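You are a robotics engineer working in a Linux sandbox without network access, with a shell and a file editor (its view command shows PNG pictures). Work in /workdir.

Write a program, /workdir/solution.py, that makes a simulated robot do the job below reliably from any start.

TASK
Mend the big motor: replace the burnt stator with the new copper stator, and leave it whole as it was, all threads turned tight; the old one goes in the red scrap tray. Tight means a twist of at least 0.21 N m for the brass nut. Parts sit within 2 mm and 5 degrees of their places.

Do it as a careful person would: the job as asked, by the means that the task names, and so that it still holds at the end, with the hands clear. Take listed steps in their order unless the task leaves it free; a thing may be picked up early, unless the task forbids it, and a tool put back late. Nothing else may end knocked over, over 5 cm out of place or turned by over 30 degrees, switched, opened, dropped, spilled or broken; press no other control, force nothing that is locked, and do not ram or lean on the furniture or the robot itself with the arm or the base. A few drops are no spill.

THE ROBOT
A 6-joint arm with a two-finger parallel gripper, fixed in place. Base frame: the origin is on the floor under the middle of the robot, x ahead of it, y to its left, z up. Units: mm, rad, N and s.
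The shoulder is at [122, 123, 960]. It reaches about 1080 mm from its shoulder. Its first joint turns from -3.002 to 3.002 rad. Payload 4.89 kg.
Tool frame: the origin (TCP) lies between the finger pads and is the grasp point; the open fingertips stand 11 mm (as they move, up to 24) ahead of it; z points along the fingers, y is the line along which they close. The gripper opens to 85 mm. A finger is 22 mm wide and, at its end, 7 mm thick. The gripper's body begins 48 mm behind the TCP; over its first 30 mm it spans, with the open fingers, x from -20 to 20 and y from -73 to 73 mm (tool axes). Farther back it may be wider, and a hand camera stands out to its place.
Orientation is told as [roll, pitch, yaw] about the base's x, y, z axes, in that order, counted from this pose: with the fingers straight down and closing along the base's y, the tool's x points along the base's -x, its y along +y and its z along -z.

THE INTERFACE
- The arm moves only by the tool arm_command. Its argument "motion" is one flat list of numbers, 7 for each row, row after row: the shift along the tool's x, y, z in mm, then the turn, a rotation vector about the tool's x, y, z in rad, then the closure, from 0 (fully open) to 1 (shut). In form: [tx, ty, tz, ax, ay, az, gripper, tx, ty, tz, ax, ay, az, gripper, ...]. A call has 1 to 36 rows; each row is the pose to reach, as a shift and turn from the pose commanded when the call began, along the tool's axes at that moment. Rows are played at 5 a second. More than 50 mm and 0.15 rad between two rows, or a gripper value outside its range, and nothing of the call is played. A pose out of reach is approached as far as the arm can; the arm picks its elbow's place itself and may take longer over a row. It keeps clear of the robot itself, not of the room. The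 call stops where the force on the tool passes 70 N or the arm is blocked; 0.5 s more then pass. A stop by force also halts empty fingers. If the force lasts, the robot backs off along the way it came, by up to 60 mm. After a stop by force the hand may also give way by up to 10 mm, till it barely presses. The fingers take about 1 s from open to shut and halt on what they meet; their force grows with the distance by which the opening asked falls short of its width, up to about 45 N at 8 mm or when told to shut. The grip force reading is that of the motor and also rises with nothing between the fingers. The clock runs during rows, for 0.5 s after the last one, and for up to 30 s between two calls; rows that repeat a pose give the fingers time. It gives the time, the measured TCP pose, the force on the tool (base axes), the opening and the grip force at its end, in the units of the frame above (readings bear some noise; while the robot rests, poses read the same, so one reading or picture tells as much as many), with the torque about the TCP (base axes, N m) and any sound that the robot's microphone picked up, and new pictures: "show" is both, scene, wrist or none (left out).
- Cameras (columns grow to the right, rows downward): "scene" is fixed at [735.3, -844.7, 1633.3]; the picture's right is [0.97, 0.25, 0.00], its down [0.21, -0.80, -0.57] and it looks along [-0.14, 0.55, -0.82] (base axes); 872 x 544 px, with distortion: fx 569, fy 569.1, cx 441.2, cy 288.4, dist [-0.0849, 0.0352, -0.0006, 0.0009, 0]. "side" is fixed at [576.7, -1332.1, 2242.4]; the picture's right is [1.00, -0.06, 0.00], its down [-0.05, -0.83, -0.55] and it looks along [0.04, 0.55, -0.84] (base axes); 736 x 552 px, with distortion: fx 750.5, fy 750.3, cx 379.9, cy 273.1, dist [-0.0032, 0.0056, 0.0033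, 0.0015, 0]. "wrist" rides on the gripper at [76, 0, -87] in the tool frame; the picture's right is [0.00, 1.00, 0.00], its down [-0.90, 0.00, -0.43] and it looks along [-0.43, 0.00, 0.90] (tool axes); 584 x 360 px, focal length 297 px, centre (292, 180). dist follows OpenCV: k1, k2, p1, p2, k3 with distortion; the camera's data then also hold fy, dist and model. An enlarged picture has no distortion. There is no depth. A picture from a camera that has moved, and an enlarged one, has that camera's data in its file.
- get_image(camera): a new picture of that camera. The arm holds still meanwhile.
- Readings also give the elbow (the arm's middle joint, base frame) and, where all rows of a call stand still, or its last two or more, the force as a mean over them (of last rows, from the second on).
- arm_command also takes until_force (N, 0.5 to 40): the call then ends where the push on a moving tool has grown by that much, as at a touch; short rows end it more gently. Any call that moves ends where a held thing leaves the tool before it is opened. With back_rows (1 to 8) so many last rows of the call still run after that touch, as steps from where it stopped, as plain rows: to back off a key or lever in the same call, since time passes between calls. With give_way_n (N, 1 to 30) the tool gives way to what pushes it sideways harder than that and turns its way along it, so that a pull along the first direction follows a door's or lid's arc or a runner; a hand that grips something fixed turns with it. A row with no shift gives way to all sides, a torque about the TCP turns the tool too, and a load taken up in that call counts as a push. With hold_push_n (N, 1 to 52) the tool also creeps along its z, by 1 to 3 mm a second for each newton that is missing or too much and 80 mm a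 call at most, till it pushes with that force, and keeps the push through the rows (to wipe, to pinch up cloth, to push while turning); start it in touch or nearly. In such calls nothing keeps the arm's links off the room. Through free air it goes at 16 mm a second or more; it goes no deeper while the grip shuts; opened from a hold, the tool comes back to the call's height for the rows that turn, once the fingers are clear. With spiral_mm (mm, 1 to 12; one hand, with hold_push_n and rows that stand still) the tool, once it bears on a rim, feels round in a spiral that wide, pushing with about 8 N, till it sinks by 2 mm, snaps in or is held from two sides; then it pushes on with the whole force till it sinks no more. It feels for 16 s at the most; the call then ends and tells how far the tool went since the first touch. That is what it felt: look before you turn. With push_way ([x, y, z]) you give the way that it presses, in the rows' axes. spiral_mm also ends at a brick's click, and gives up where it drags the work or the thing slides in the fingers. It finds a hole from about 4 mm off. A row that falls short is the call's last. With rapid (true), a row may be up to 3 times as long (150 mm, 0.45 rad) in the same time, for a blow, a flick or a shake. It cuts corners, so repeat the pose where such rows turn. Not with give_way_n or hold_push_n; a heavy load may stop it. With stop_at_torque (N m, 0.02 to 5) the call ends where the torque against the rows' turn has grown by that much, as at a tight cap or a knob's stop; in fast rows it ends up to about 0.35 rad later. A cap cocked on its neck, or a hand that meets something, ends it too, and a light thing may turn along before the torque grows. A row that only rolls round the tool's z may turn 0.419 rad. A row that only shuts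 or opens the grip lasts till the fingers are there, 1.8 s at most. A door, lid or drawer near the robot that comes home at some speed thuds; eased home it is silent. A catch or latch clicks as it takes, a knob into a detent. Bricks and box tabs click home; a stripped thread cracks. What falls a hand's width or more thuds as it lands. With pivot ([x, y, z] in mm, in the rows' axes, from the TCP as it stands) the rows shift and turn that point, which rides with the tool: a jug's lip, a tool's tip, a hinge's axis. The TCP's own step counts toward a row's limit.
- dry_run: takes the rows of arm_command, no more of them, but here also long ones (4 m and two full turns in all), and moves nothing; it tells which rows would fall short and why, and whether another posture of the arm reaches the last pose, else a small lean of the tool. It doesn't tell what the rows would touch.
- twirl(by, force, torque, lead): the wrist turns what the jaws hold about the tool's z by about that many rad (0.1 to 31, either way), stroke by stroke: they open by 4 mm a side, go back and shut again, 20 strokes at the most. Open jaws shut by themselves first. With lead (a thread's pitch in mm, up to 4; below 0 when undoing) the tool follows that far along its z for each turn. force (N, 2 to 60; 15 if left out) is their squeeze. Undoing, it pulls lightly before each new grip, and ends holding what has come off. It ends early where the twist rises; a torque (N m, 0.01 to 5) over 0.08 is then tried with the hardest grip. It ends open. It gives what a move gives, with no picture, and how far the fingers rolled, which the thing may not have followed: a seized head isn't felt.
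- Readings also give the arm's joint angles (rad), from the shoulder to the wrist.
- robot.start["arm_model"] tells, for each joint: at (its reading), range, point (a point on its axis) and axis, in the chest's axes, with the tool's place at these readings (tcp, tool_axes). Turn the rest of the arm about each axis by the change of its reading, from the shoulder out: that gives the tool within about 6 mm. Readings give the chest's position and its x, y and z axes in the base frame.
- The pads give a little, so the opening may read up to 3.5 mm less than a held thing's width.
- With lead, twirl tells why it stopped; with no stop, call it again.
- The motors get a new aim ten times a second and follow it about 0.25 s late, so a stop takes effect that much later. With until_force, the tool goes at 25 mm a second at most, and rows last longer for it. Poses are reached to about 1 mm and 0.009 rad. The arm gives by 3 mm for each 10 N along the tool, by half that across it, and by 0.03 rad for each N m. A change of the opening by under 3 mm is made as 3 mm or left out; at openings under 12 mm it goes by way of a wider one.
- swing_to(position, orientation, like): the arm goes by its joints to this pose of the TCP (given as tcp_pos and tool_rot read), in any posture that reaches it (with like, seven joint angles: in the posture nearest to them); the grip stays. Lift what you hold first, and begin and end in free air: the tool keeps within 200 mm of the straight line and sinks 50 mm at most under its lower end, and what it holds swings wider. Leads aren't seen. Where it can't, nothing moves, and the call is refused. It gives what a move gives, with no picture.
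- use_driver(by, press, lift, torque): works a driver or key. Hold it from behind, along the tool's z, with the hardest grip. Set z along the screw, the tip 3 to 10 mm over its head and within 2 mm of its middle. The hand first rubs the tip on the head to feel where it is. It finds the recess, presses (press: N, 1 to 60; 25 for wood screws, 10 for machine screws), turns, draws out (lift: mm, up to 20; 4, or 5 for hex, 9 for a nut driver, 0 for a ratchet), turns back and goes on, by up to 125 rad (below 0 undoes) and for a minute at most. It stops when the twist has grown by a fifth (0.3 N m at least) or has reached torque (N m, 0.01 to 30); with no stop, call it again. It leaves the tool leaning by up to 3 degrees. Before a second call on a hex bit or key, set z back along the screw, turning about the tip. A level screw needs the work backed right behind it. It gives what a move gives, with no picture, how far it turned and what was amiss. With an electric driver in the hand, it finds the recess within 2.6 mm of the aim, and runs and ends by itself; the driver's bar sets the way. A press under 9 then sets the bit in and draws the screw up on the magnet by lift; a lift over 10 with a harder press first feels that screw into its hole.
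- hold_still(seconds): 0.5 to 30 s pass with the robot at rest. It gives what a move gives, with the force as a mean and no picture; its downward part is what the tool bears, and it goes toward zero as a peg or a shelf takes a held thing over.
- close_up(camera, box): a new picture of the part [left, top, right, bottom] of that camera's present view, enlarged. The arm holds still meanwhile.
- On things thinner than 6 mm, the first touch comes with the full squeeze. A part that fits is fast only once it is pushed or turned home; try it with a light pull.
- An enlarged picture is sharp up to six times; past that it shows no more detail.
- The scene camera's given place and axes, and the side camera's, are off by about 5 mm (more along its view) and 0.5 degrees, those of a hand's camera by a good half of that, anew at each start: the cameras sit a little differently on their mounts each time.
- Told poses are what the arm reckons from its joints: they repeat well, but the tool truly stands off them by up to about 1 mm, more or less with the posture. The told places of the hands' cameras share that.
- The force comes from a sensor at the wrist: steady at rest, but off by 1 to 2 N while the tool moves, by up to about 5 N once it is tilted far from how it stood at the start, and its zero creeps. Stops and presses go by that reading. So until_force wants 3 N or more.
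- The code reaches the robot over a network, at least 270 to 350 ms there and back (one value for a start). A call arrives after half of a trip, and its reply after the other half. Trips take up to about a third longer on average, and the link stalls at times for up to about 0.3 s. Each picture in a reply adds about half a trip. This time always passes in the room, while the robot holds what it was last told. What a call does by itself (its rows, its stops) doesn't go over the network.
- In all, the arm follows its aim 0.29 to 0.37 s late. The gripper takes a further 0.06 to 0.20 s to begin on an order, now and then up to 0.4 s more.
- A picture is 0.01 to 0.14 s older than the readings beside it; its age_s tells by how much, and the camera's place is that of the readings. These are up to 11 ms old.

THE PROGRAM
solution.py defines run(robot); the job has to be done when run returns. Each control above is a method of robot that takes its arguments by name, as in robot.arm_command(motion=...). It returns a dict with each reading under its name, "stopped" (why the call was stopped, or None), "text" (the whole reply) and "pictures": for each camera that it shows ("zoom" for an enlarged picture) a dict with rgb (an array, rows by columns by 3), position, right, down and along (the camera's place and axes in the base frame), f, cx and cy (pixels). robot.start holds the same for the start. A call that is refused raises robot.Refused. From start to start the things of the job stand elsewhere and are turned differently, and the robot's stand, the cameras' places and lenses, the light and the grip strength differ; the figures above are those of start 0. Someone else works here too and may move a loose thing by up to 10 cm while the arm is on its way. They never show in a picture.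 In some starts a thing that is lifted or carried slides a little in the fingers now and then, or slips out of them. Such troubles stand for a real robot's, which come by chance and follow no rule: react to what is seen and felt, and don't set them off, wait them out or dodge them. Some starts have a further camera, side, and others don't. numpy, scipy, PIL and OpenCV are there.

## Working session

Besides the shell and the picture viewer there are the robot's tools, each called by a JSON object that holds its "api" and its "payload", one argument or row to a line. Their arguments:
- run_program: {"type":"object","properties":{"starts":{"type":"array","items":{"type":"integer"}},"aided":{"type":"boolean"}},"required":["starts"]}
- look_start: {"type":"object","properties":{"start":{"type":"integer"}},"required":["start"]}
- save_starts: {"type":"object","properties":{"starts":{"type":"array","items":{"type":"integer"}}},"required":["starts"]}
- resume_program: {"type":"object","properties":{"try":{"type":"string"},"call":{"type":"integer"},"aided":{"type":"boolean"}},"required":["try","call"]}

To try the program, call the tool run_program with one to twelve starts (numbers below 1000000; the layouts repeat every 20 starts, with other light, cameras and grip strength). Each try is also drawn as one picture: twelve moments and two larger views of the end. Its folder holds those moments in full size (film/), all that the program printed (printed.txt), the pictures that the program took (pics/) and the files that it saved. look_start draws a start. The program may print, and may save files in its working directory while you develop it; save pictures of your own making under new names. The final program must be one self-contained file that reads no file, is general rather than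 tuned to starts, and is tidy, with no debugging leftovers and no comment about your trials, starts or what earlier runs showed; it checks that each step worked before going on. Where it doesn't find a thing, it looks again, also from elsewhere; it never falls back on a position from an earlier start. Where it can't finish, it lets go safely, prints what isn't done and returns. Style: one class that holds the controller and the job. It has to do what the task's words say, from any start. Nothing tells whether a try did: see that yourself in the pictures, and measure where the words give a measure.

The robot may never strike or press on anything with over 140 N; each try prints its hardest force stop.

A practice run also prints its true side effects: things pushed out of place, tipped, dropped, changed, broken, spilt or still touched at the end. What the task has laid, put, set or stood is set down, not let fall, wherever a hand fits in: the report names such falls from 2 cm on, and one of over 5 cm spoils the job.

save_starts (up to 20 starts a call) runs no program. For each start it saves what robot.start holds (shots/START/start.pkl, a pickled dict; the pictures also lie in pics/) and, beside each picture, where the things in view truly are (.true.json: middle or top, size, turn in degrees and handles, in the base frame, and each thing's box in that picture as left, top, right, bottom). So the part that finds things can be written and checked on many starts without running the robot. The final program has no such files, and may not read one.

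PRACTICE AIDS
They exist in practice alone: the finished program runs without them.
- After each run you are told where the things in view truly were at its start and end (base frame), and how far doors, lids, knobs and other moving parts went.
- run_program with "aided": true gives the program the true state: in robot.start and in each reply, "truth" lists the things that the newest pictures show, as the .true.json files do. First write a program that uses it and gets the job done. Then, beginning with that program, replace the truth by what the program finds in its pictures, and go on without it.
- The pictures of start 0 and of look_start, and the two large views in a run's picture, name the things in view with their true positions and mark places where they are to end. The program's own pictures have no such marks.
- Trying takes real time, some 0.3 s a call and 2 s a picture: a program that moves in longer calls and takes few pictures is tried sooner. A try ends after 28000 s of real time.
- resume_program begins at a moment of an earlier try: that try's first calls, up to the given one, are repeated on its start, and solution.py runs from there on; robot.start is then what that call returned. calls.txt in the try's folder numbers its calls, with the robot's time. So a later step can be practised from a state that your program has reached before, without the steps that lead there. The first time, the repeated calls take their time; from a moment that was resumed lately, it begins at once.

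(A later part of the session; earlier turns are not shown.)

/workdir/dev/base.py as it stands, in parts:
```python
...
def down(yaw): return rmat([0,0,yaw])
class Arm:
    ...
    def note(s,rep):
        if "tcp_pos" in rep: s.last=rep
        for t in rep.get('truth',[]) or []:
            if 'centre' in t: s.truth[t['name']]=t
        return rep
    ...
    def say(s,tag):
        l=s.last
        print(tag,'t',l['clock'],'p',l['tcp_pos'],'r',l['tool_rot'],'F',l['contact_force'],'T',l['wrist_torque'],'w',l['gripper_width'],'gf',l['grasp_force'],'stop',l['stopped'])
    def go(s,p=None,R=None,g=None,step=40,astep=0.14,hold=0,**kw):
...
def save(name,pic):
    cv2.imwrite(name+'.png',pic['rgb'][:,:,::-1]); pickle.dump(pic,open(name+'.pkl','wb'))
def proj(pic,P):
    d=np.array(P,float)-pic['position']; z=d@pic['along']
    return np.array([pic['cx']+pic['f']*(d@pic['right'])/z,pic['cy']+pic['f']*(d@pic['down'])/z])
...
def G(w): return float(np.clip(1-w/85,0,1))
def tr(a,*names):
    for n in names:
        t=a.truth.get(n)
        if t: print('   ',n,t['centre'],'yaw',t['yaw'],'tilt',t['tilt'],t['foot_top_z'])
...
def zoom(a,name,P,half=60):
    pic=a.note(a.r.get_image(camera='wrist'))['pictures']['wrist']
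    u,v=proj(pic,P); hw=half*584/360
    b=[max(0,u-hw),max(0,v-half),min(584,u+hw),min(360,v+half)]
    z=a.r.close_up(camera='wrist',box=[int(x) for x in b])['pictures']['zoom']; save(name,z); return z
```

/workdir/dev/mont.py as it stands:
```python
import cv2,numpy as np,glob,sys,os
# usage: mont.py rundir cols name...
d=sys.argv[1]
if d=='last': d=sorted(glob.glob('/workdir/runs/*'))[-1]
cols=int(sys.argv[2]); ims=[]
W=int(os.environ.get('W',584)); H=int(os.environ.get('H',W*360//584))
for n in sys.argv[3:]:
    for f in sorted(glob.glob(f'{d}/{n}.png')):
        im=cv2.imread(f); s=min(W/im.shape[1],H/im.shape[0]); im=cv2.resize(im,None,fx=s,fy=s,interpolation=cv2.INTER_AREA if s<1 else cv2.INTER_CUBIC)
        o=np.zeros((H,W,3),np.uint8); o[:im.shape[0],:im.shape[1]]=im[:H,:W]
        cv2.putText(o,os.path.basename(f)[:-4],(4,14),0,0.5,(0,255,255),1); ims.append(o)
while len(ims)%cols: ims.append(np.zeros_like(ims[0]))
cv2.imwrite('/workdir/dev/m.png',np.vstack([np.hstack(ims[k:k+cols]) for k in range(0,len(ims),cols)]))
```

{"api": "resume_program", "payload": {
  "try": "005_start0",
  "call": 7,
  "aided": true
}}

```text
start 0: the program ran to its end; ended at 240 s after 31 calls; force stops 0; side effects: repair nut is still touched; picture: runs/006_start0/film.png
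truly, at the start (base frame, mm): copper stator middle [716.0, -549.0, 751.0], turned -61.0 degrees; large motor bell middle [679.0, -438.0, 795.0], turned -45.0 degrees; brass nut middle [679.0, -438.0, 818.0], turned -45.0 degrees; burnt stator middle [679.0, -438.0, 790.0], turned -45.0 degrees; red scrap tray top [566.0, -311.0, 744.0], turned -45.0 degrees; door lever middle [609.0, 130.0, 1021.0], turned to -0.0 degrees (shut 0.0, open 40.0); door middle [404.0, 334.0, 999.0], turned to 0.0 degrees (shut 0.0, open 100.0); red scrap tray middle [566.0, -311.0, 752.0], turned -45.0 degrees
truly, at the end (base frame, mm): copper stator middle [716.0, -549.0, 751.0], turned -61.0 degrees; large motor bell middle [679.0, -438.0, 795.0], turned -43.0 degrees; brass nut middle [681.0, -436.0, 851.0], turned 40.0 degrees; burnt stator middle [679.0, -438.0, 790.0], turned -45.0 degrees; red scrap tray top [566.0, -311.0, 744.0], turned -45.0 degrees; red scrap tray middle [566.0, -311.0, 752.0], turned -45.0 degrees; leaflet middle [850.0, -291.0, 873.0], turned -45.0 degrees; red banana plug middle [886.0, -681.0, 746.0], turned -45.0 degrees; red test lead middle [852.0, -760.0, 743.0]; red banana plug middle [930.0, -725.0, 746.0], turned -45.0 degrees
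truly, parts that move: door lever turns from 0 (shut) to 40 (open) degrees: -0 at the start, -0 to -0 on the way, -0 at the end; door turns from 0 (shut) to 100 (open) degrees: 0 at the start, 0 to 0 on the way, 0 at the end
] | gripper_width: 30.1 | grasp_force: 38.3 | joints allow a turn about the tool's z of: [5.76, -0.175]
    brass nut [679.0, -439.0, 826.0] yaw 24.0 tilt 0 [818.0, 833.0]
    large motor bell [679.0, -438.0, 795.0] yaw -43.0 tilt 0 [780.0, 811.0]
clock: 226.2 | tcp_pos: [679.0, -438.1, 845.4] | tool_rot: [0.0, -0.004, 1.99] | contact_force: [0.5, 0.9, -1.4] | wrist_torque: [-0.12, 0.06, 0.01] | gripper_width: 30.1 | grasp_force: 37.6 | joints allow a turn about the tool's z of: [5.76, -0.175]
    brass nut [679.0, -439.0, 830.0] yaw 24.0 tilt 0 [822.0, 837.0]
    large motor bell [679.0, -438.0, 795.0] yaw -43.0 tilt 0 [780.0, 811.0]
clock: 229.9 | tcp_pos: [679.1, -437.3, 841.7] | tool_rot: [0.012, 0.002, 2.273] | contact_force: [-4.0, -3.0, -0.4] | wrist_torque: [-0.11, 0.08, 0.02] | gripper_width: 30.1 | grasp_force: 37.8 | out of reach, approached as far as the arm can: row 4 (row 4: joint 6 at its end (1 is at the shoulder); short by 2.0 mm and 0.122 rad) | joints allow a turn about the tool's z of: [6.109, 0.0]
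    brass nut [679.0, -438.0, 826.0] yaw 40.0 tilt 1 [818.0, 833.0]
    large motor bell [679.0, -438.0, 795.0] yaw -43.0 tilt 0 [780.0, 811.0]
clock: 232.2 | tcp_pos: [679.2, -437.3, 844.8] | tool_rot: [0.011, 0.0, 2.274] | contact_force: [-2.7, -0.2, -2.0] | wrist_torque: [-0.11, 0.05, 0.01] | gripper_width: 30.1 | grasp_force: 37.8 | joints allow a turn about the tool's z of: [6.109, 0.0]
    brass nut [679.0, -438.0, 829.0] yaw 40.0 tilt 1 [822.0, 837.0]
    large motor bell [679.0, -438.0, 795.0] yaw -43.0 tilt 0 [780.0, 811.0]
clock: 235.0 | tcp_pos: [679.1, -437.6, 841.5] | tool_rot: [0.016, 0.0, 2.274] | contact_force: [-7.4, -3.4, 0.2] | wrist_torque: [-0.14, 0.09, 0.03] | gripper_width: 30.1 | grasp_force: 37.3 | out of reach, approached as far as the arm can: row 1 (row 1: joint 6 at its end (1 is at the shoulder); short by 1.0 mm and 0.105 rad) | joints allow a turn about the tool's z of: [6.109, 0.0]
    brass nut [679.0, -438.0, 826.0] yaw 40.0 tilt 1 [818.0, 834.0]
    large motor bell [679.0, -438.0, 795.0] yaw -43.0 tilt 0 [780.0, 811.0]
clock: 239.0 | tcp_pos: [681.3, -435.2, 866.6] | tool_rot: [0.01, 0.002, 2.273] | contact_force: [-0.1, 1.1, -0.9] | wrist_torque: [-0.15, -0.03, 0.0] | gripper_width: 30.1 | grasp_force: 37.7 | joints allow a turn about the tool's z of: [6.109, 0.0]
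    brass nut [682.0, -436.0, 851.0] yaw 40.0 tilt 1 [843.0, 859.0]
    large motor bell [679.0, -438.0, 795.0] yaw -43.0 tilt 0 [780.0, 811.0]
```

```bash
cd /workdir; cat $(ls -d runs/* | tail -1)/printed.txt | grep -v bell | head -24
```

```text
at t 203.9 p [679.3, -438.0, 841.6] r [-0.002, -0.002, 0.782] F [0.1, 0.6, -0.4] T [-0.08, 0.01, 0.02] w 44.8 gf 0.0 stop None
grip t 206.5 p [679.1, -437.9, 841.6] r [0.0, -0.002, 0.78] F [0.0, 0.5, -0.3] T [-0.04, 0.0, 0.0] w 30.1 gf 37.7 stop None
    brass nut [679.0, -438.0, 826.0] yaw -46.0 tilt 0 [818.0, 833.0]
clock: 209.0 | tcp_pos: [679.1, -437.9, 841.6] | tool_rot: [0.0, -0.002, 0.78] | contact_force: [-0.5, 0.9, -0.2] | wrist_torque: [0.0, 0.06, -0.01] | gripper_width: 30.1 | grasp_force: 37.7 | joints allow a turn about the tool's z of: [4.538, -1.396] | stopped in row 4: the force on the tool changed by as much as was asked; the commanded pose now lies on the row's line, as far along as the tool got
    brass nut [679.0, -438.0, 826.0] yaw -45.0 tilt 0 [818.0, 833.0]
clock: 212.6 | tcp_pos: [679.1, -438.0, 841.6] | tool_rot: [0.0, -0.003, 1.187] | contact_force: [0.2, 0.2, -0.1] | wrist_torque: [-0.05, 0.02, 0.02] | gripper_width: 30.1 | grasp_force: 38.1 | joints allow a turn about the tool's z of: [4.887, -1.047]
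    brass nut [679.0, -439.0, 826.0] yaw -22.0 tilt 0 [818.0, 833.0]
clock: 214.8 | tcp_pos: [679.2, -438.1, 845.0] | tool_rot: [0.0, -0.003, 1.187] | contact_force: [0.4, 0.6, -1.4] | wrist_torque: [-0.07, 0.06, -0.01] | gripper_width: 30.1 | grasp_force: 37.7 | joints allow a turn about the tool's z of: [4.887, -1.047]
    brass nut [679.0, -439.0, 829.0] yaw -22.0 tilt 0 [822.0, 837.0]
clock: 218.2 | tcp_pos: [678.8, -437.9, 841.3] | tool_rot: [0.0, -0.003, 1.592] | contact_force: [0.2, 0.7, -0.2] | wrist_torque: [-0.11, 0.03, 0.01] | gripper_width: 30.1 | grasp_force: 37.8 | joints allow a turn about the tool's z of: [5.411, -0.524]
    brass nut [679.0, -439.0, 826.0] yaw 1.0 tilt 0 [818.0, 833.0]
clock: 220.6 | tcp_pos: [679.0, -438.0, 845.5] | tool_rot: [0.0, -0.003, 1.592] | contact_force: [0.4, 0.7, -1.0] | wrist_torque: [-0.1, 0.06, 0.01] | gripper_width: 30.1 | grasp_force: 37.4 | joints allow a turn about the tool's z of: [5.411, -0.524]
    brass nut [679.0, -439.0, 829.0] yaw 1.0 tilt 0 [822.0, 837.0]
clock: 224.0 | tcp_pos: [678.8, -438.2, 841.5] | tool_rot: [0.0, -0.004, 1.99] | contact_force: [0.5, 0.7, -0.3] | wrist_torque: [-0.11, 0.07, 0.02] | gripper_width: 30.1 | grasp_force: 38.3 | joints allow a turn about the tool's z of: [5.76, -0.175]
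    brass nut [679.0, -439.0, 826.0] yaw 24.0 tilt 0 [818.0, 833.0]
clock: 226.2 | tcp_pos: [679.0, -438.1, 845.4] | tool_rot: [0.0, -0.004, 1.99] | contact_force: [0.5, 0.9, -1.4] | wrist_torque: [-0.12, 0.06, 0.01] | gripper_width: 30.1 | grasp_force: 37.6 | joints allow a turn about the tool's z of: [5.76, -0.175]
    brass nut [679.0, -439.0, 830.0] yaw 24.0 tilt 0 [822.0, 837.0]
clock: 229.9 | tcp_pos: [679.1, -437.3, 841.7] | tool_rot: [0.012, 0.002, 2.273] | contact_force: [-4.0, -3.0, -0.4] | wrist_torque: [-0.11, 0.08, 0.02] | gripper_width: 30.1 | grasp_force: 37.8 | out of reach, approached as far as the arm can: row 4 (row 4: joint 6 at its end (1 is at the shoulder); short by 2.0 mm and 0.122 rad) | joints allow a turn about the tool's z of: [6.109, 0.0]
    brass nut [679.0, -438.0, 826.0] yaw 40.0 tilt 1 [818.0, 833.0]
clock: 232.2 | tcp_pos: [679.2, -437.3, 844.8] | tool_rot: [0.011, 0.0, 2.274] | contact_force: [-2.7, -0.2, -2.0] | wrist_torque: [-0.11, 0.05, 0.01] | gripper_width: 30.1 | grasp_force: 37.8 | joints allow a turn about the tool's z of: [6.109, 0.0]
    brass nut [679.0, -438.0, 829.0] yaw 40.0 tilt 1 [822.0, 837.0]
clock: 235.0 | tcp_pos: [679.1, -437.6, 841.5] | tool_rot: [0.016, 0.0, 2.274] | contact_force: [-7.4, -3.4, 0.2] | wrist_torque: [-0.14, 0.09, 0.03] | gripper_width: 30.1 | grasp_force: 37.3 | out of reach, approached as far as the arm can: row 1 (row 1: joint 6 at its end (1 is at the shoulder); short by 1.0 mm and 0.105 rad) | joints allow a turn about the tool's z of: [6.109, 0.0]
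    brass nut [679.0, -438.0, 826.0] yaw 40.0 tilt 1 [818.0, 834.0]
clock: 239.0 | tcp_pos: [681.3, -435.2, 866.6] | tool_rot: [0.01, 0.002, 2.273] | contact_force: [-0.1, 1.1, -0.9] | wrist_torque: [-0.15, -0.03, 0.0] | gripper_width: 30.1 | grasp_force: 37.7 | joints allow a turn about the tool's z of: [6.109, 0.0]
```

```bash
cd /workdir; cat dev/base.py > solution.py; cat >> solution.py <<'E'
def run(robot):
    a=Arm(robot); a.g=G(45)
    Y=np.pi/4; N=('brass nut','large motor bell','burnt stator','copper stator')
    def T(*n): a.note(robot.get_image(camera='wrist')); tr(a,*n)
    def P(n): save(n,a.note(robot.get_image(camera='wrist'))['pictures']['wrist'])
    m=np.array([679,-438.])
    a.go([*m,843],down(Y-0.6),hold=2)
    a.go(g=G(22),hold=4)
    a.go(R=down(Y)); a.go([*m,870],step=3,until_force=8); a.say('nut up')
    zoom(a,'e_a_nut',a.p-[0,0,16],50)
    pn=m+[-110,-40]; pb=m+[-40,-100]
    a.go([*pn,870]); a.go([*pn,775]); a.go([*pn,755],step=2,until_force=4); a.say('nut down'); T(N[0])
    a.go(g=G(50),hold=3); a.go([*pn,870]); T(N[0])
    a.go([*m,860],g=G(70)); zoom(a,'e_b_bell',[*m,811],50)
    a.go([*m,813],step=20); a.go(g=G(40),hold=4); a.say('bell grip')
    for z in range(815,850,4): a.go([*m,z],step=2); a.say('lift')
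    a.go([*m,875]); T(N[1],N[2]); zoom(a,'e_c_bellheld',a.p-[0,0,10],70)
    a.go([*pb,875]); a.go([*pb,785]); a.go([*pb,760],step=2,until_force=4); a.say('bell down'); T(N[1])
    a.go(g=G(70),hold=3); a.go([*pb,810]); zoom(a,'e_d_bellpark',[*pb,771],50); a.go([*pb,870]); T(N[1])
    a.go([*m,860],g=G(60)); zoom(a,'e_e_burnt',[*m,805],50)
    a.go([*m,807],step=20); a.go(g=G(32),hold=4); a.say('burnt grip')
    for z in range(809,835,5): a.go([*m,z],step=2); a.say('lift')
    a.go([*m,875]); T(N[2]); zoom(a,'e_f_burntheld',a.p-[0,0,10],70)
    pt=[566,-311]
    a.go([*pt,875]); a.go([*pt,782]); a.go([*pt,760],step=2,until_force=4); a.say('burnt down'); T(N[2])
    a.go(g=G(55),hold=3); a.go([*pt,870]); T(N[2]); P('e_g_tray')
    a.go([*m,865]); zoom(a,'e_h_shaft',[*m,805],50)
    a.go([m[0]-40,m[1]-40,865]); zoom(a,'e_i_shaft2',[*m,805],40)
    s=robot.get_image(camera='scene')['pictures']['scene']; u,v=proj(s,a.p+[0,0,50])
    save('e_j_hand',robot.close_up(camera='scene',box=[int(u-130),int(v-90),int(u+130),int(v+90)])['pictures']['zoom'])
E
```

```text
(no output)
```

{"api": "resume_program", "payload": {
  "try": "005_start0",
  "call": 7,
  "aided": true
}}

```text
start 0: the program ran to its end; ended at 293 s after 72 calls; force stops 0; side effects: none; picture: runs/007_start0/film.png
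truly, at the start (base frame, mm): copper stator middle [716.0, -549.0, 751.0], turned -61.0 degrees; large motor bell middle [679.0, -438.0, 795.0], turned -45.0 degrees; brass nut middle [679.0, -438.0, 818.0], turned -45.0 degrees; burnt stator middle [679.0, -438.0, 790.0], turned -45.0 degrees; red scrap tray top [566.0, -311.0, 744.0], turned -45.0 degrees; door lever middle [609.0, 130.0, 1021.0], turned to -0.0 degrees (shut 0.0, open 40.0); door middle [404.0, 334.0, 999.0], turned to 0.0 degrees (shut 0.0, open 100.0); red scrap tray middle [566.0, -311.0, 752.0], turned -45.0 degrees
truly, at the end (base frame, mm): copper stator middle [716.0, -549.0, 751.0], turned -61.0 degrees; large motor bell middle [639.0, -539.0, 756.0], turned -43.0 degrees; brass nut middle [569.0, -478.0, 747.0], turned -11.0 degrees; burnt stator middle [566.0, -311.0, 755.0], turned -45.0 degrees; red scrap tray top [566.0, -311.0, 744.0], turned -45.0 degrees; red scrap tray middle [566.0, -311.0, 752.0], turned -45.0 degrees; leaflet middle [850.0, -291.0, 873.0], turned -45.0 degrees; red banana plug middle [886.0, -681.0, 746.0], turned -45.0 degrees; red test lead middle [852.0, -760.0, 743.0]; red banana plug middle [930.0, -725.0, 746.0], turned -45.0 degrees; black banana plug middle [967.0, -762.0, 746.0], turned -45.0 degrees
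truly, parts that move: door lever turns from 0 (shut) to 40 (open) degrees: -0 at the start, -0 to -0 on the way, -0 at the end; door turns from 0 (shut) to 100 (open) degrees: 0 at the start, 0 to 0 on the way, 0 at the end
.786] F [0.6, 0.5, -2.1] T [-0.06, 0.08, 0.0] w 49.9 gf 41.4 stop None
lift t 238.0 p [678.5, -438.9, 834.5] r [0.003, 0.0, 0.786] F [0.4, 0.7, -2.2] T [-0.09, 0.05, 0.0] w 49.9 gf 42.1 stop None
lift t 239.3 p [678.7, -439.0, 839.3] r [0.003, 0.0, 0.786] F [0.2, 1.1, -2.0] T [-0.15, 0.02, 0.0] w 49.9 gf 42.0 stop None
lift t 240.7 p [678.8, -439.2, 843.5] r [0.003, 0.0, 0.786] F [0.5, 0.7, -1.7] T [-0.09, 0.07, 0.0] w 49.9 gf 42.0 stop None
lift t 242.1 p [678.8, -439.3, 847.4] r [0.003, 0.0, 0.786] F [0.3, 0.9, -1.9] T [-0.11, 0.05, 0.0] w 49.9 gf 41.8 stop None
    large motor bell [679.0, -439.0, 858.0] yaw -43.0 tilt 2 [842.0, 874.0]
    burnt stator [679.0, -439.0, 790.0] yaw -45.0 tilt 0 [779.0, 801.0]
bell down t 250.3 p [638.7, -539.1, 773.8] r [0.0, 0.0, 0.785] F [0.5, 0.6, -0.3] T [-0.1, 0.05, 0.03] w 49.9 gf 42.2 stop stopped in row 8: the force on the tool changed by as much as was asked; the commanded pose now lies on the row's line, as far along as the tool got
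    large motor bell [639.0, -539.0, 756.0] yaw -43.0 tilt 2 [740.0, 773.0]
    large motor bell [639.0, -539.0, 756.0] yaw -43.0 tilt 0 [740.0, 771.0]
burnt grip t 263.7 p [679.1, -437.6, 807.3] r [0.0, 0.0, 0.785] F [0.4, 0.7, -0.6] T [-0.12, 0.05, 0.03] w 40.8 gf 36.5 stop None
lift t 264.9 p [679.0, -437.4, 808.6] r [0.0, 0.0, 0.785] F [0.2, 1.1, -2.0] T [-0.15, 0.02, 0.01] w 40.8 gf 36.1 stop None
lift t 266.5 p [679.0, -437.7, 814.4] r [0.0, 0.0, 0.785] F [0.1, 0.8, -2.2] T [-0.11, 0.02, 0.0] w 40.8 gf 36.1 stop None
lift t 268.1 p [679.3, -437.7, 819.1] r [0.0, 0.0, 0.785] F [0.4, 1.0, -2.2] T [-0.14, 0.04, 0.0] w 40.8 gf 36.3 stop None
lift t 269.7 p [678.9, -437.8, 824.4] r [0.0, 0.0, 0.785] F [0.1, 1.4, -2.4] T [-0.18, 0.01, 0.0] w 40.8 gf 36.1 stop None
lift t 271.3 p [679.2, -437.4, 828.8] r [0.0, 0.0, 0.785] F [0.0, 0.7, -2.5] T [-0.09, 0.0, 0.0] w 40.8 gf 36.4 stop None
lift t 272.9 p [679.1, -437.6, 833.9] r [0.0, 0.0, 0.785] F [0.2, 0.7, -2.4] T [-0.09, 0.03, 0.0] w 40.8 gf 36.1 stop None
    burnt stator [679.0, -439.0, 858.0] yaw -45.0 tilt 0 [847.0, 869.0]
burnt down t 281.7 p [566.2, -310.5, 772.4] r [0.0, 0.0, 0.785] F [0.2, 0.7, -0.2] T [-0.1, 0.01, 0.01] w 40.8 gf 36.4 stop stopped in row 7: the force on the tool changed by as much as was asked; the commanded pose now lies on the row's line, as far along as the tool got
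    burnt stator [566.0, -311.0, 755.0] yaw -45.0 tilt 0 [744.0, 766.0]
    burnt stator [566.0, -311.0, 755.0] yaw -45.0 tilt 0 [744.0, 766.0]
```

```bash
cd /workdir; cat $(ls -d runs/* | tail -1)/printed.txt | cut -c1-150 | head -20;  python3 dev/mont.py last 3 'e_*'
```

```text
nut up t 212.0 p [679.3, -437.9, 869.9] r [0.004, 0.0, 0.785] F [0.3, 0.3, -1.3] T [-0.04, 0.04, 0.0] w 30.1 gf 38.6 stop None
nut down t 218.5 p [568.9, -477.4, 765.4] r [0.003, 0.0, 0.786] F [0.6, 0.5, 0.2] T [-0.09, 0.04, 0.03] w 30.1 gf 38.6 stop stopped in row 8: the forc
    brass nut [569.0, -478.0, 747.0] yaw -11.0 tilt 0 [740.0, 755.0]
    brass nut [569.0, -478.0, 747.0] yaw -11.0 tilt 0 [740.0, 755.0]
bell grip t 230.0 p [678.8, -438.9, 813.0] r [0.003, 0.0, 0.786] F [-0.3, 1.0, -0.3] T [-0.05, 0.06, 0.02] w 49.9 gf 42.1 stop None
lift t 231.2 p [678.6, -439.0, 814.4] r [0.003, 0.0, 0.786] F [0.7, 0.8, -1.6] T [-0.11, 0.11, 0.02] w 49.9 gf 42.8 stop None
lift t 232.5 p [678.7, -438.8, 819.1] r [0.003, 0.0, 0.786] F [0.2, 0.7, -1.7] T [-0.1, 0.02, 0.0] w 49.9 gf 42.6 stop None
lift t 233.9 p [678.6, -438.9, 823.0] r [0.003, 0.0, 0.786] F [0.3, 0.2, -1.5] T [-0.01, 0.03, 0.0] w 49.9 gf 42.2 stop None
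lift t 235.3 p [678.7, -439.0, 827.0] r [0.003, 0.0, 0.786] F [0.6, 0.5, -1.9] T [-0.05, 0.08, 0.0] w 49.9 gf 41.7 stop None
lift t 236.7 p [678.9, -439.0, 831.2] r [0.003, 0.0, 0.786] F [0.6, 0.5, -2.1] T [-0.06, 0.08, 0.0] w 49.9 gf 41.4 stop None
lift t 238.0 p [678.5, -438.9, 834.5] r [0.003, 0.0, 0.786] F [0.4, 0.7, -2.2] T [-0.09, 0.05, 0.0] w 49.9 gf 42.1 stop None
lift t 239.3 p [678.7, -439.0, 839.3] r [0.003, 0.0, 0.786] F [0.2, 1.1, -2.0] T [-0.15, 0.02, 0.0] w 49.9 gf 42.0 stop None
lift t 240.7 p [678.8, -439.2, 843.5] r [0.003, 0.0, 0.786] F [0.5, 0.7, -1.7] T [-0.09, 0.07, 0.0] w 49.9 gf 42.0 stop None
lift t 242.1 p [678.8, -439.3, 847.4] r [0.003, 0.0, 0.786] F [0.3, 0.9, -1.9] T [-0.11, 0.05, 0.0] w 49.9 gf 41.8 stop None
    large motor bell [679.0, -439.0, 858.0] yaw -43.0 tilt 2 [842.0, 874.0]
    burnt stator [679.0, -439.0, 790.0] yaw -45.0 tilt 0 [779.0, 801.0]
bell down t 250.3 p [638.7, -539.1, 773.8] r [0.0, 0.0, 0.785] F [0.5, 0.6, -0.3] T [-0.1, 0.05, 0.03] w 49.9 gf 42.2 stop stopped in row 8: the force
    large motor bell [639.0, -539.0, 756.0] yaw -43.0 tilt 2 [740.0, 773.0]
    large motor bell [639.0, -539.0, 756.0] yaw -43.0 tilt 0 [740.0, 771.0]
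burnt grip t 263.7 p [679.1, -437.6, 807.3] r [0.0, 0.0, 0.785] F [0.4, 0.7, -0.6] T [-0.12, 0.05, 0.03] w 40.8 gf 36.5 stop None
```

View /workdir/dev/m.png

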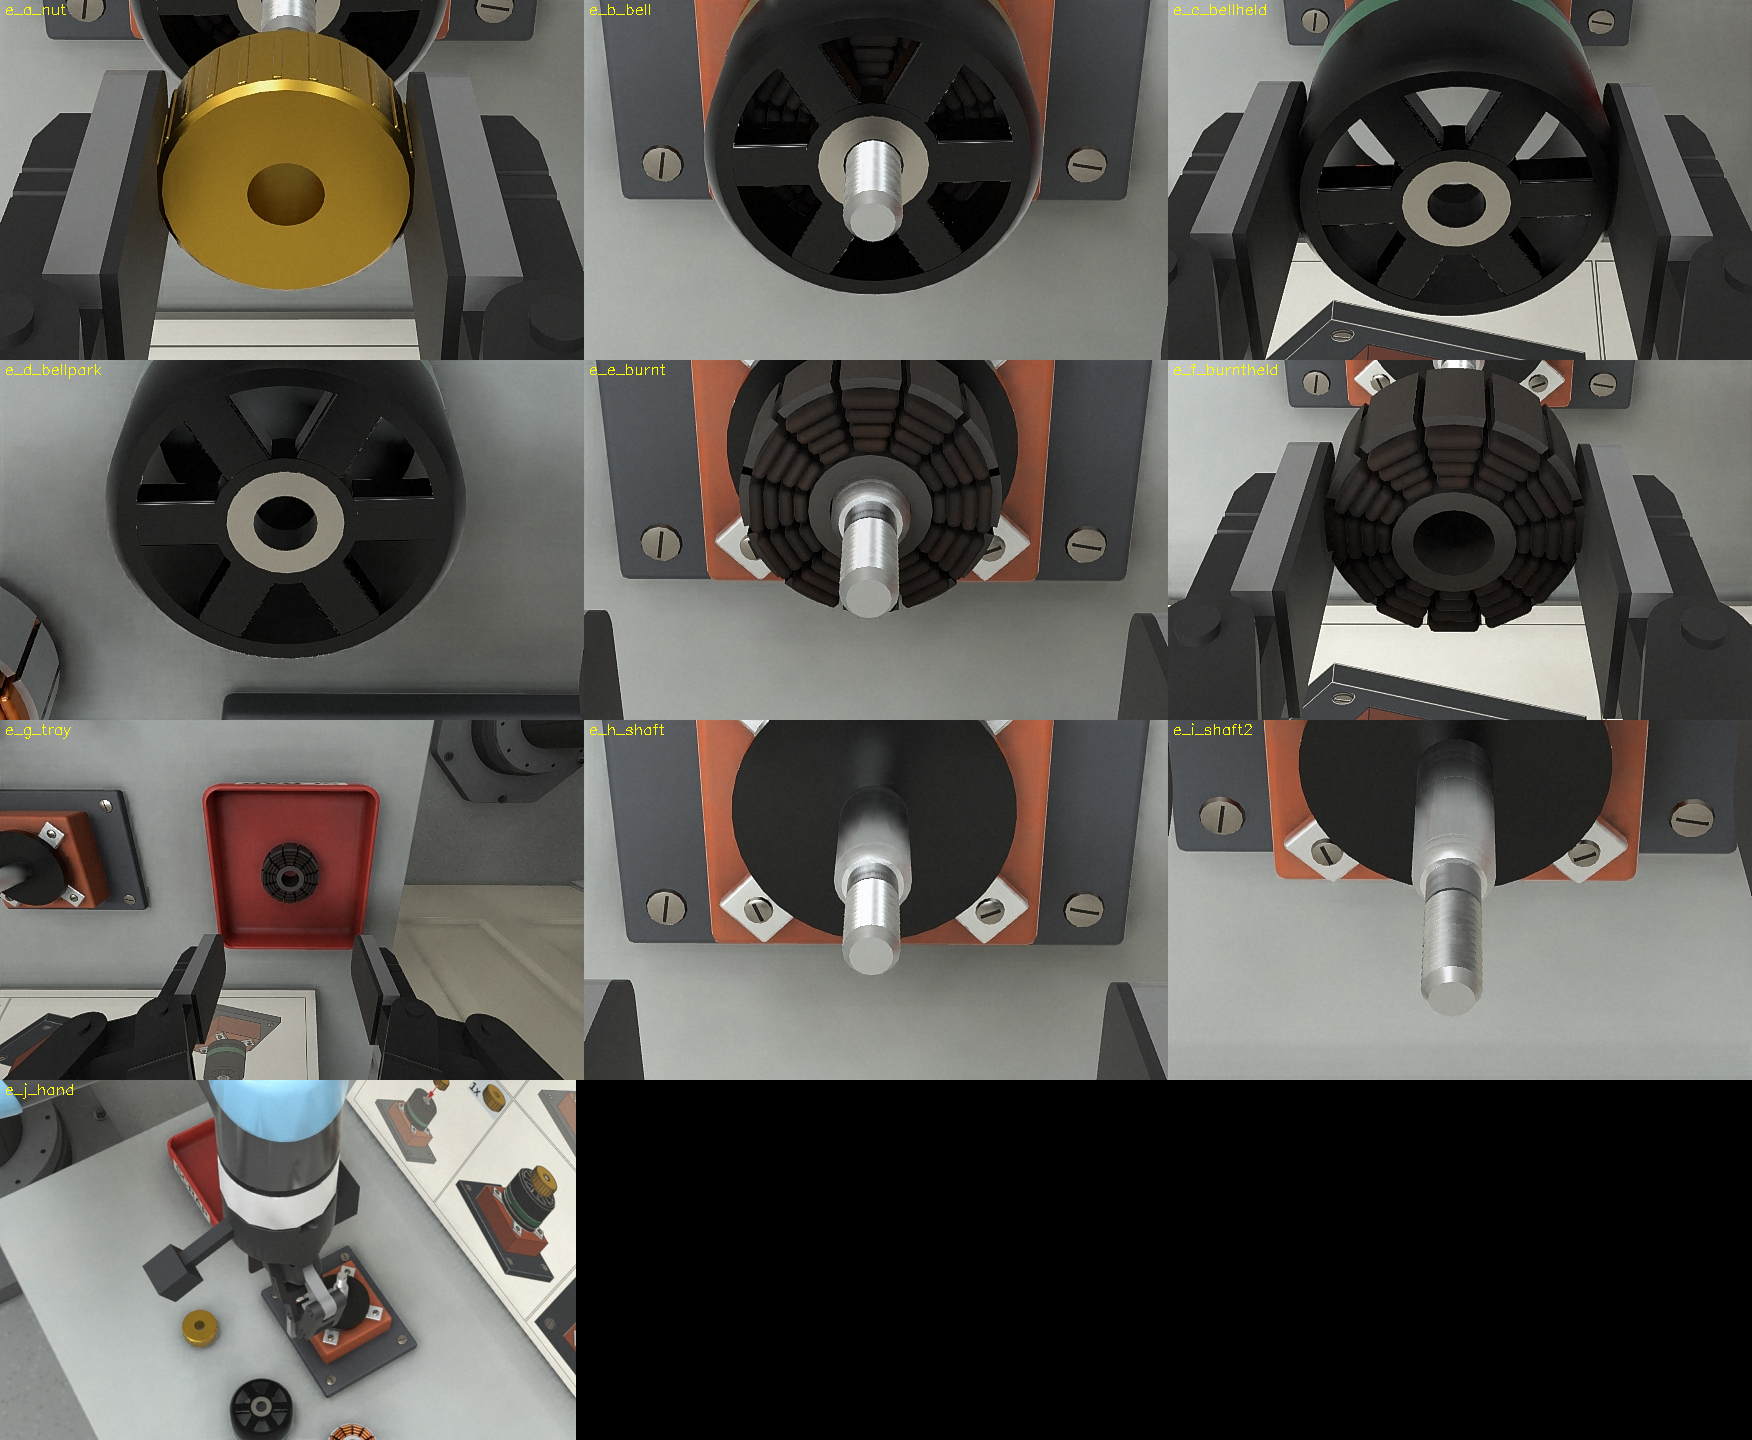

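```bash
cd /workdir; cat dev/base.py > solution.py; cat >> solution.py <<'E'
def run(robot):
    a=Arm(robot); a.g=G(55)
    Y=np.pi/4; N=('brass nut','large motor bell','burnt stator','copper stator')
    def T(*n): a.note(robot.get_image(camera='wrist')); tr(a,*n)
    def P(n): save(n,a.note(robot.get_image(camera='wrist'))['pictures']['wrist'])
    m=np.array([679,-438.3]); c=np.array([716,-549.])
    pn=np.array([569,-478.]); pb=np.array([639,-539.])
    a.go([*c,865],down(Y),g=G(60)); a.go([*c,800]); zoom(a,'e_a_cu',[*c,762],50); a.go([*c,768],step=15); a.go(g=G(32),hold=4); a.say('cu')
    a.go([*c,865]); T(N[3]); zoom(a,'e_b_cuheld',a.p-[0,0,10],70)
    a.go([*m,865]); a.go([*m,848]); zoom(a,'e_c_cuover',a.p-[0,0,15],80); T(N[3])
    a.go([*m,800],step=2,until_force=6); a.say('cu in'); T(N[3])
    a.go(g=G(55),hold=3); a.go([*m,865]); T(N[3]); zoom(a,'e_d_cuon',[*m,805],50)
    a.go([*pb,865],g=G(70)); a.go([*pb,774],step=20); a.go(g=G(40),hold=4); a.say('bell'); a.go([*pb,875]); T(N[1])
    a.go([*m,875]); a.go([*m,862]); zoom(a,'e_e_bellover',a.p-[0,0,15],80)
    a.go([*m,805],step=2,until_force=6); a.say('bell in'); T(N[1])
    a.go(g=G(65),hold=3); a.go([*m,865]); T(N[1]); zoom(a,'e_f_bellon',[*m,805],50)
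    a.go([*pn,865],g=G(50)); a.go([*pn,766],step=20); a.go(g=G(22),hold=4); a.say('nut'); a.go([*pn,865]); T(N[0])
    a.go([*m,865]); a.go([*m,856]); zoom(a,'e_g_nutover',a.p-[0,0,15],60)
    a.go([*m,835],step=1,until_force=4); a.say('nut on'); T(N[0])
E
```

```text
(no output)
```

{"api": "resume_program", "payload": {
  "try": "007_start0",
  "call": 72,
  "aided": true
}}

```text
start 0: the program ran to its end; ended at 354 s after 49 calls; force stops 0; side effects: repair nut is still touched; picture: runs/008_start0/film.png
truly, at the start (base frame, mm): copper stator middle [716.0, -549.0, 751.0], turned -61.0 degrees; large motor bell middle [679.0, -438.0, 795.0], turned -45.0 degrees; brass nut middle [679.0, -438.0, 818.0], turned -45.0 degrees; burnt stator middle [679.0, -438.0, 790.0], turned -45.0 degrees; red scrap tray top [566.0, -311.0, 744.0], turned -45.0 degrees; door lever middle [609.0, 130.0, 1021.0], turned to -0.0 degrees (shut 0.0, open 40.0); door middle [404.0, 334.0, 999.0], turned to 0.0 degrees (shut 0.0, open 100.0); red scrap tray middle [566.0, -311.0, 752.0], turned -45.0 degrees
truly, at the end (base frame, mm): copper stator middle [679.0, -439.0, 790.0], turned -61.0 degrees; large motor bell middle [679.0, -438.0, 795.0], turned -33.0 degrees; brass nut middle [679.0, -438.0, 826.0], turned 0.0 degrees; burnt stator middle [566.0, -311.0, 755.0], turned -45.0 degrees; red scrap tray top [566.0, -311.0, 744.0], turned -45.0 degrees; red scrap tray middle [566.0, -311.0, 752.0], turned -45.0 degrees; leaflet middle [850.0, -291.0, 873.0], turned -45.0 degrees; red banana plug middle [886.0, -681.0, 746.0], turned -45.0 degrees; red test lead middle [852.0, -760.0, 743.0]; red banana plug middle [930.0, -725.0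, 746.0], turned -45.0 degrees; black banana plug middle [967.0, -762.0, 746.0], turned -45.0 degrees
truly, parts that move: door lever turns from 0 (shut) to 40 (open) degrees: -0 at the start, -0 to -0 on the way, -0 at the end; door turns from 0 (shut) to 100 (open) degrees: 0 at the start, 0 to 0 on the way, 0 at the end
cu t 297.6 p [716.3, -549.0, 768.4] r [0.002, 0.0, 0.785] F [0.4, 0.9, -0.4] T [-0.12, 0.06, 0.02] w 39.7 gf 35.4 stop None
    copper stator [716.0, -550.0, 848.0] yaw -61.0 tilt 0 [837.0, 859.0]
    copper stator [679.0, -439.0, 831.0] yaw -61.0 tilt 0 [820.0, 842.0]
cu in t 310.4 p [679.1, -438.3, 807.5] r [0.002, 0.0, 0.785] F [0.0, 0.8, -0.6] T [-0.11, -0.02, 0.01] w 39.7 gf 35.9 stop stopped in row 24: the force on the tool changed by as much as was asked; the commanded pose now lies on the row's line, as far along as the tool got
    copper stator [679.0, -439.0, 790.0] yaw -61.0 tilt 0 [779.0, 801.0]
    copper stator [679.0, -439.0, 790.0] yaw -61.0 tilt 0 [779.0, 801.0]
bell t 322.3 p [639.0, -539.0, 774.3] r [0.003, 0.0, 0.785] F [0.4, 0.3, 0.1] T [-0.06, 0.05, 0.01] w 49.6 gf 39.2 stop None
    large motor bell [640.0, -539.0, 856.0] yaw -39.0 tilt 0 [841.0, 872.0]
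bell in t 332.7 p [679.0, -438.7, 833.6] r [0.002, 0.0, 0.785] F [0.4, 0.7, -2.9] T [-0.08, 0.09, 0.01] w 49.3 gf 37.6 stop stopped in row 18: the force on the tool changed by as much as was asked; the commanded pose now lies on the row's line, as far along as the tool got
    large motor bell [679.0, -439.0, 815.0] yaw -34.0 tilt 0 [799.0, 830.0]
    large motor bell [679.0, -438.0, 795.0] yaw -33.0 tilt 1 [779.0, 811.0]
nut t 343.9 p [569.7, -478.0, 766.0] r [0.002, 0.0, 0.785] F [-0.1, 1.2, -0.6] T [-0.16, -0.02, 0.02] w 22.4 gf 0.0 stop None
    brass nut [679.0, -438.0, 826.0] yaw 0.0 tilt 0 [818.0, 833.0]
nut on t 353.1 p [678.9, -437.6, 856.5] r [0.002, 0.0, 0.785] F [0.0, 1.0, 0.2] T [-0.15, 0.0, 0.03] w 22.4 gf 0.0 stop stopped in row 4: the force on the tool changed by as much as was asked; the commanded pose now lies on the row's line, as far along as the tool got
    brass nut [679.0, -438.0, 826.0] yaw 0.0 tilt 0 [818.0, 833.0]
```

```bash
cd /workdir; W=500 python3 dev/mont.py last 4 'e_*'
```

```text
(no output)
```

View /workdir/dev/m.png

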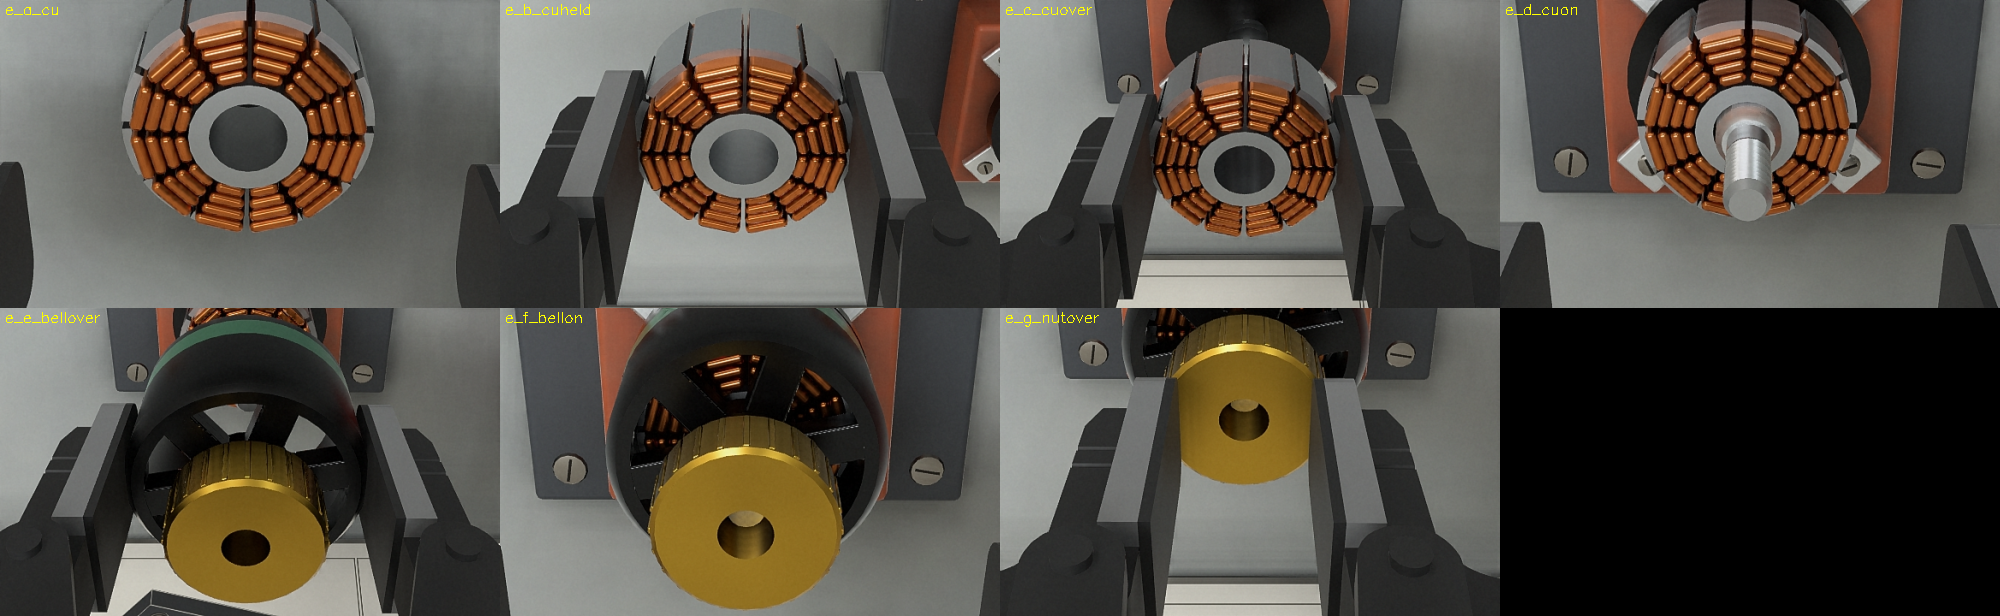

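```bash
cd /workdir; cat runs/008_start0/calls.txt | tail -52 | tr '\n' ';'; ls runs/008_start0/pics runs/008_start0/film | tr '\n' ' '
```

```text
70 286.7 s get_image;71 287.2 s get_image;72 289.4 s arm_command;73 291.1 s arm_command;74 292.5 s arm_command;75 292.8 s get_image;76 293.3 s close_up;77 295.1 s arm_command;78 297.6 s arm_command;79 299.2 s arm_command;80 299.6 s get_image;81 300.0 s get_image;82 300.5 s close_up;83 302.3 s arm_command;84 303.5 s arm_command;85 303.8 s get_image;86 304.2 s close_up;87 304.7 s get_image;88 310.4 s arm_command;89 310.7 s get_image;90 313.1 s arm_command;91 314.5 s arm_command;92 314.9 s get_image;93 315.3 s get_image;94 315.8 s close_up;95 317.8 s arm_command;96 319.7 s arm_command;97 322.3 s arm_command;98 323.9 s arm_command;99 324.2 s get_image;100 326.1 s arm_command;101 327.3 s arm_command;102 327.7 s get_image;103 328.2 s close_up;104 332.7 s arm_command;105 333.0 s get_image;106 335.4 s arm_command;107 336.6 s arm_command;108 336.9 s get_image;109 337.4 s get_image;110 337.8 s close_up;111 339.6 s arm_command;112 341.5 s arm_command;113 343.9 s arm_command;114 345.5 s arm_command;115 345.8 s get_image;116 348.4 s arm_command;117 350.6 s arm_command;118 350.9 s get_image;119 351.3 s close_up;120 353.1 s arm_command;121 353.4 s get_image;runs/008_start0/film: 00_137s.png 01_202s.png 02_215s.png 03_226s.png 04_238s.png 05_251s.png 06_280s.png 07_295s.png 08_311s.png 09_327s.png 10_345s.png 11_354s.png  runs/008_start0/pics: 088_wrist.json 088_wrist.png 089_zoom.json 089_zoom.png 094_wrist.json 094_wrist.png 095_wrist.json 095_wrist.png 096_zoom.json 096_zoom.png 099_wrist.json 099_wrist.png 100_zoom.json 100_zoom.png 101_wrist.json 101_wrist.png 103_wrist.json 103_wrist.png 107_wrist.json 107_wrist.png 108_wrist.json 108_wrist.png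 109_zoom.json 109_zoom.png 114_wrist.json 114_wrist.png 118_wrist.json 118_wrist.png 119_zoom.json 119_zoom.png 121_wrist.json 121_wrist.png 124_wrist.json 124_wrist.png 125_wrist.json 125_wrist.png 126_zoom.json 126_zoom.png 132_wrist.json 132_wrist.png 135_wrist.json 135_wrist.png 136_zoom.json 136_zoom.png 138_wrist.json 138_wrist.png 
```

View /workdir/runs/008_start0/film.png

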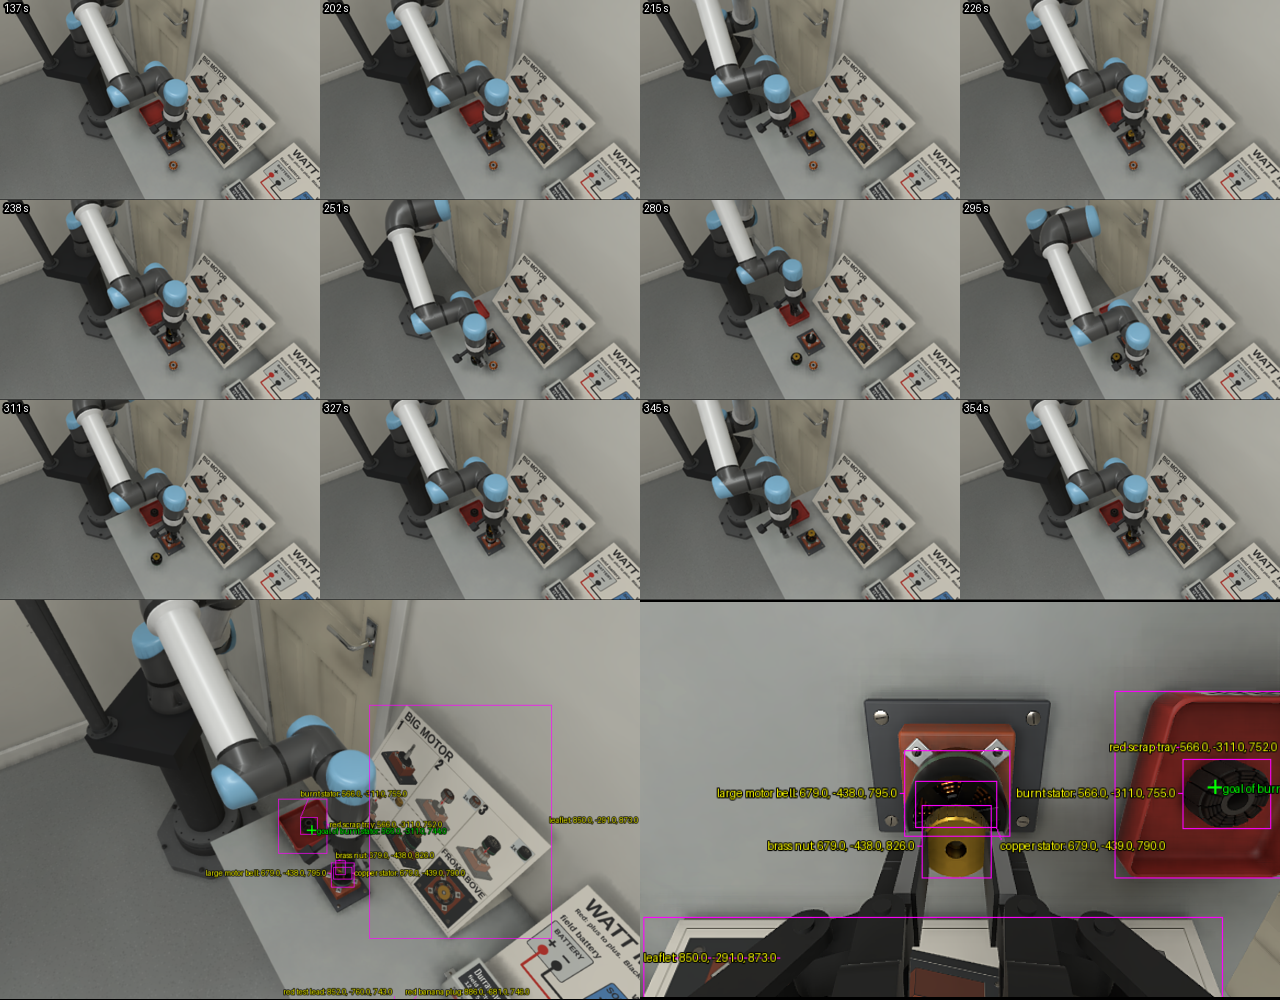

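```bash
cd /workdir; cat dev/base.py > solution.py; cat >> solution.py <<'E'
def run(robot):
    a=Arm(robot)
    m=np.array([679,-438.3]); Y=np.pi/4
    def T(*n): a.note(robot.get_image(camera='wrist')); tr(a,*n)
    def S(tag): 
        l=a.last; print(tag,'yaw %.3f'%l['tool_rot'][2],'Tz',l['wrist_torque'][2],'F',l['contact_force'],'z',l['tcp_pos'][2],l.get('sound',''),l['stopped'] or '')
    a.go([*m,1030],down(Y))
    a.go([*m,870],down(Y),g=G(45))
    a.go([*m,837],down(Y),hold=2); a.say('at')
    a.go(g=1,hold=4); a.say('grip')
    y=Y
    for d in [0.01]*4+[0.02]*4+[0.05]*4+[0.2]*2:
        y+=d; a.go(R=down(y)); S('ccw')
    T('brass nut','large motor bell')
    for d in [0.2]*2+[0.04]*30:
        y-=d; a.go(R=down(y)); S('cw')
    print(a.last.keys())
    T('brass nut','large motor bell')
E
```

```text
(no output)
```

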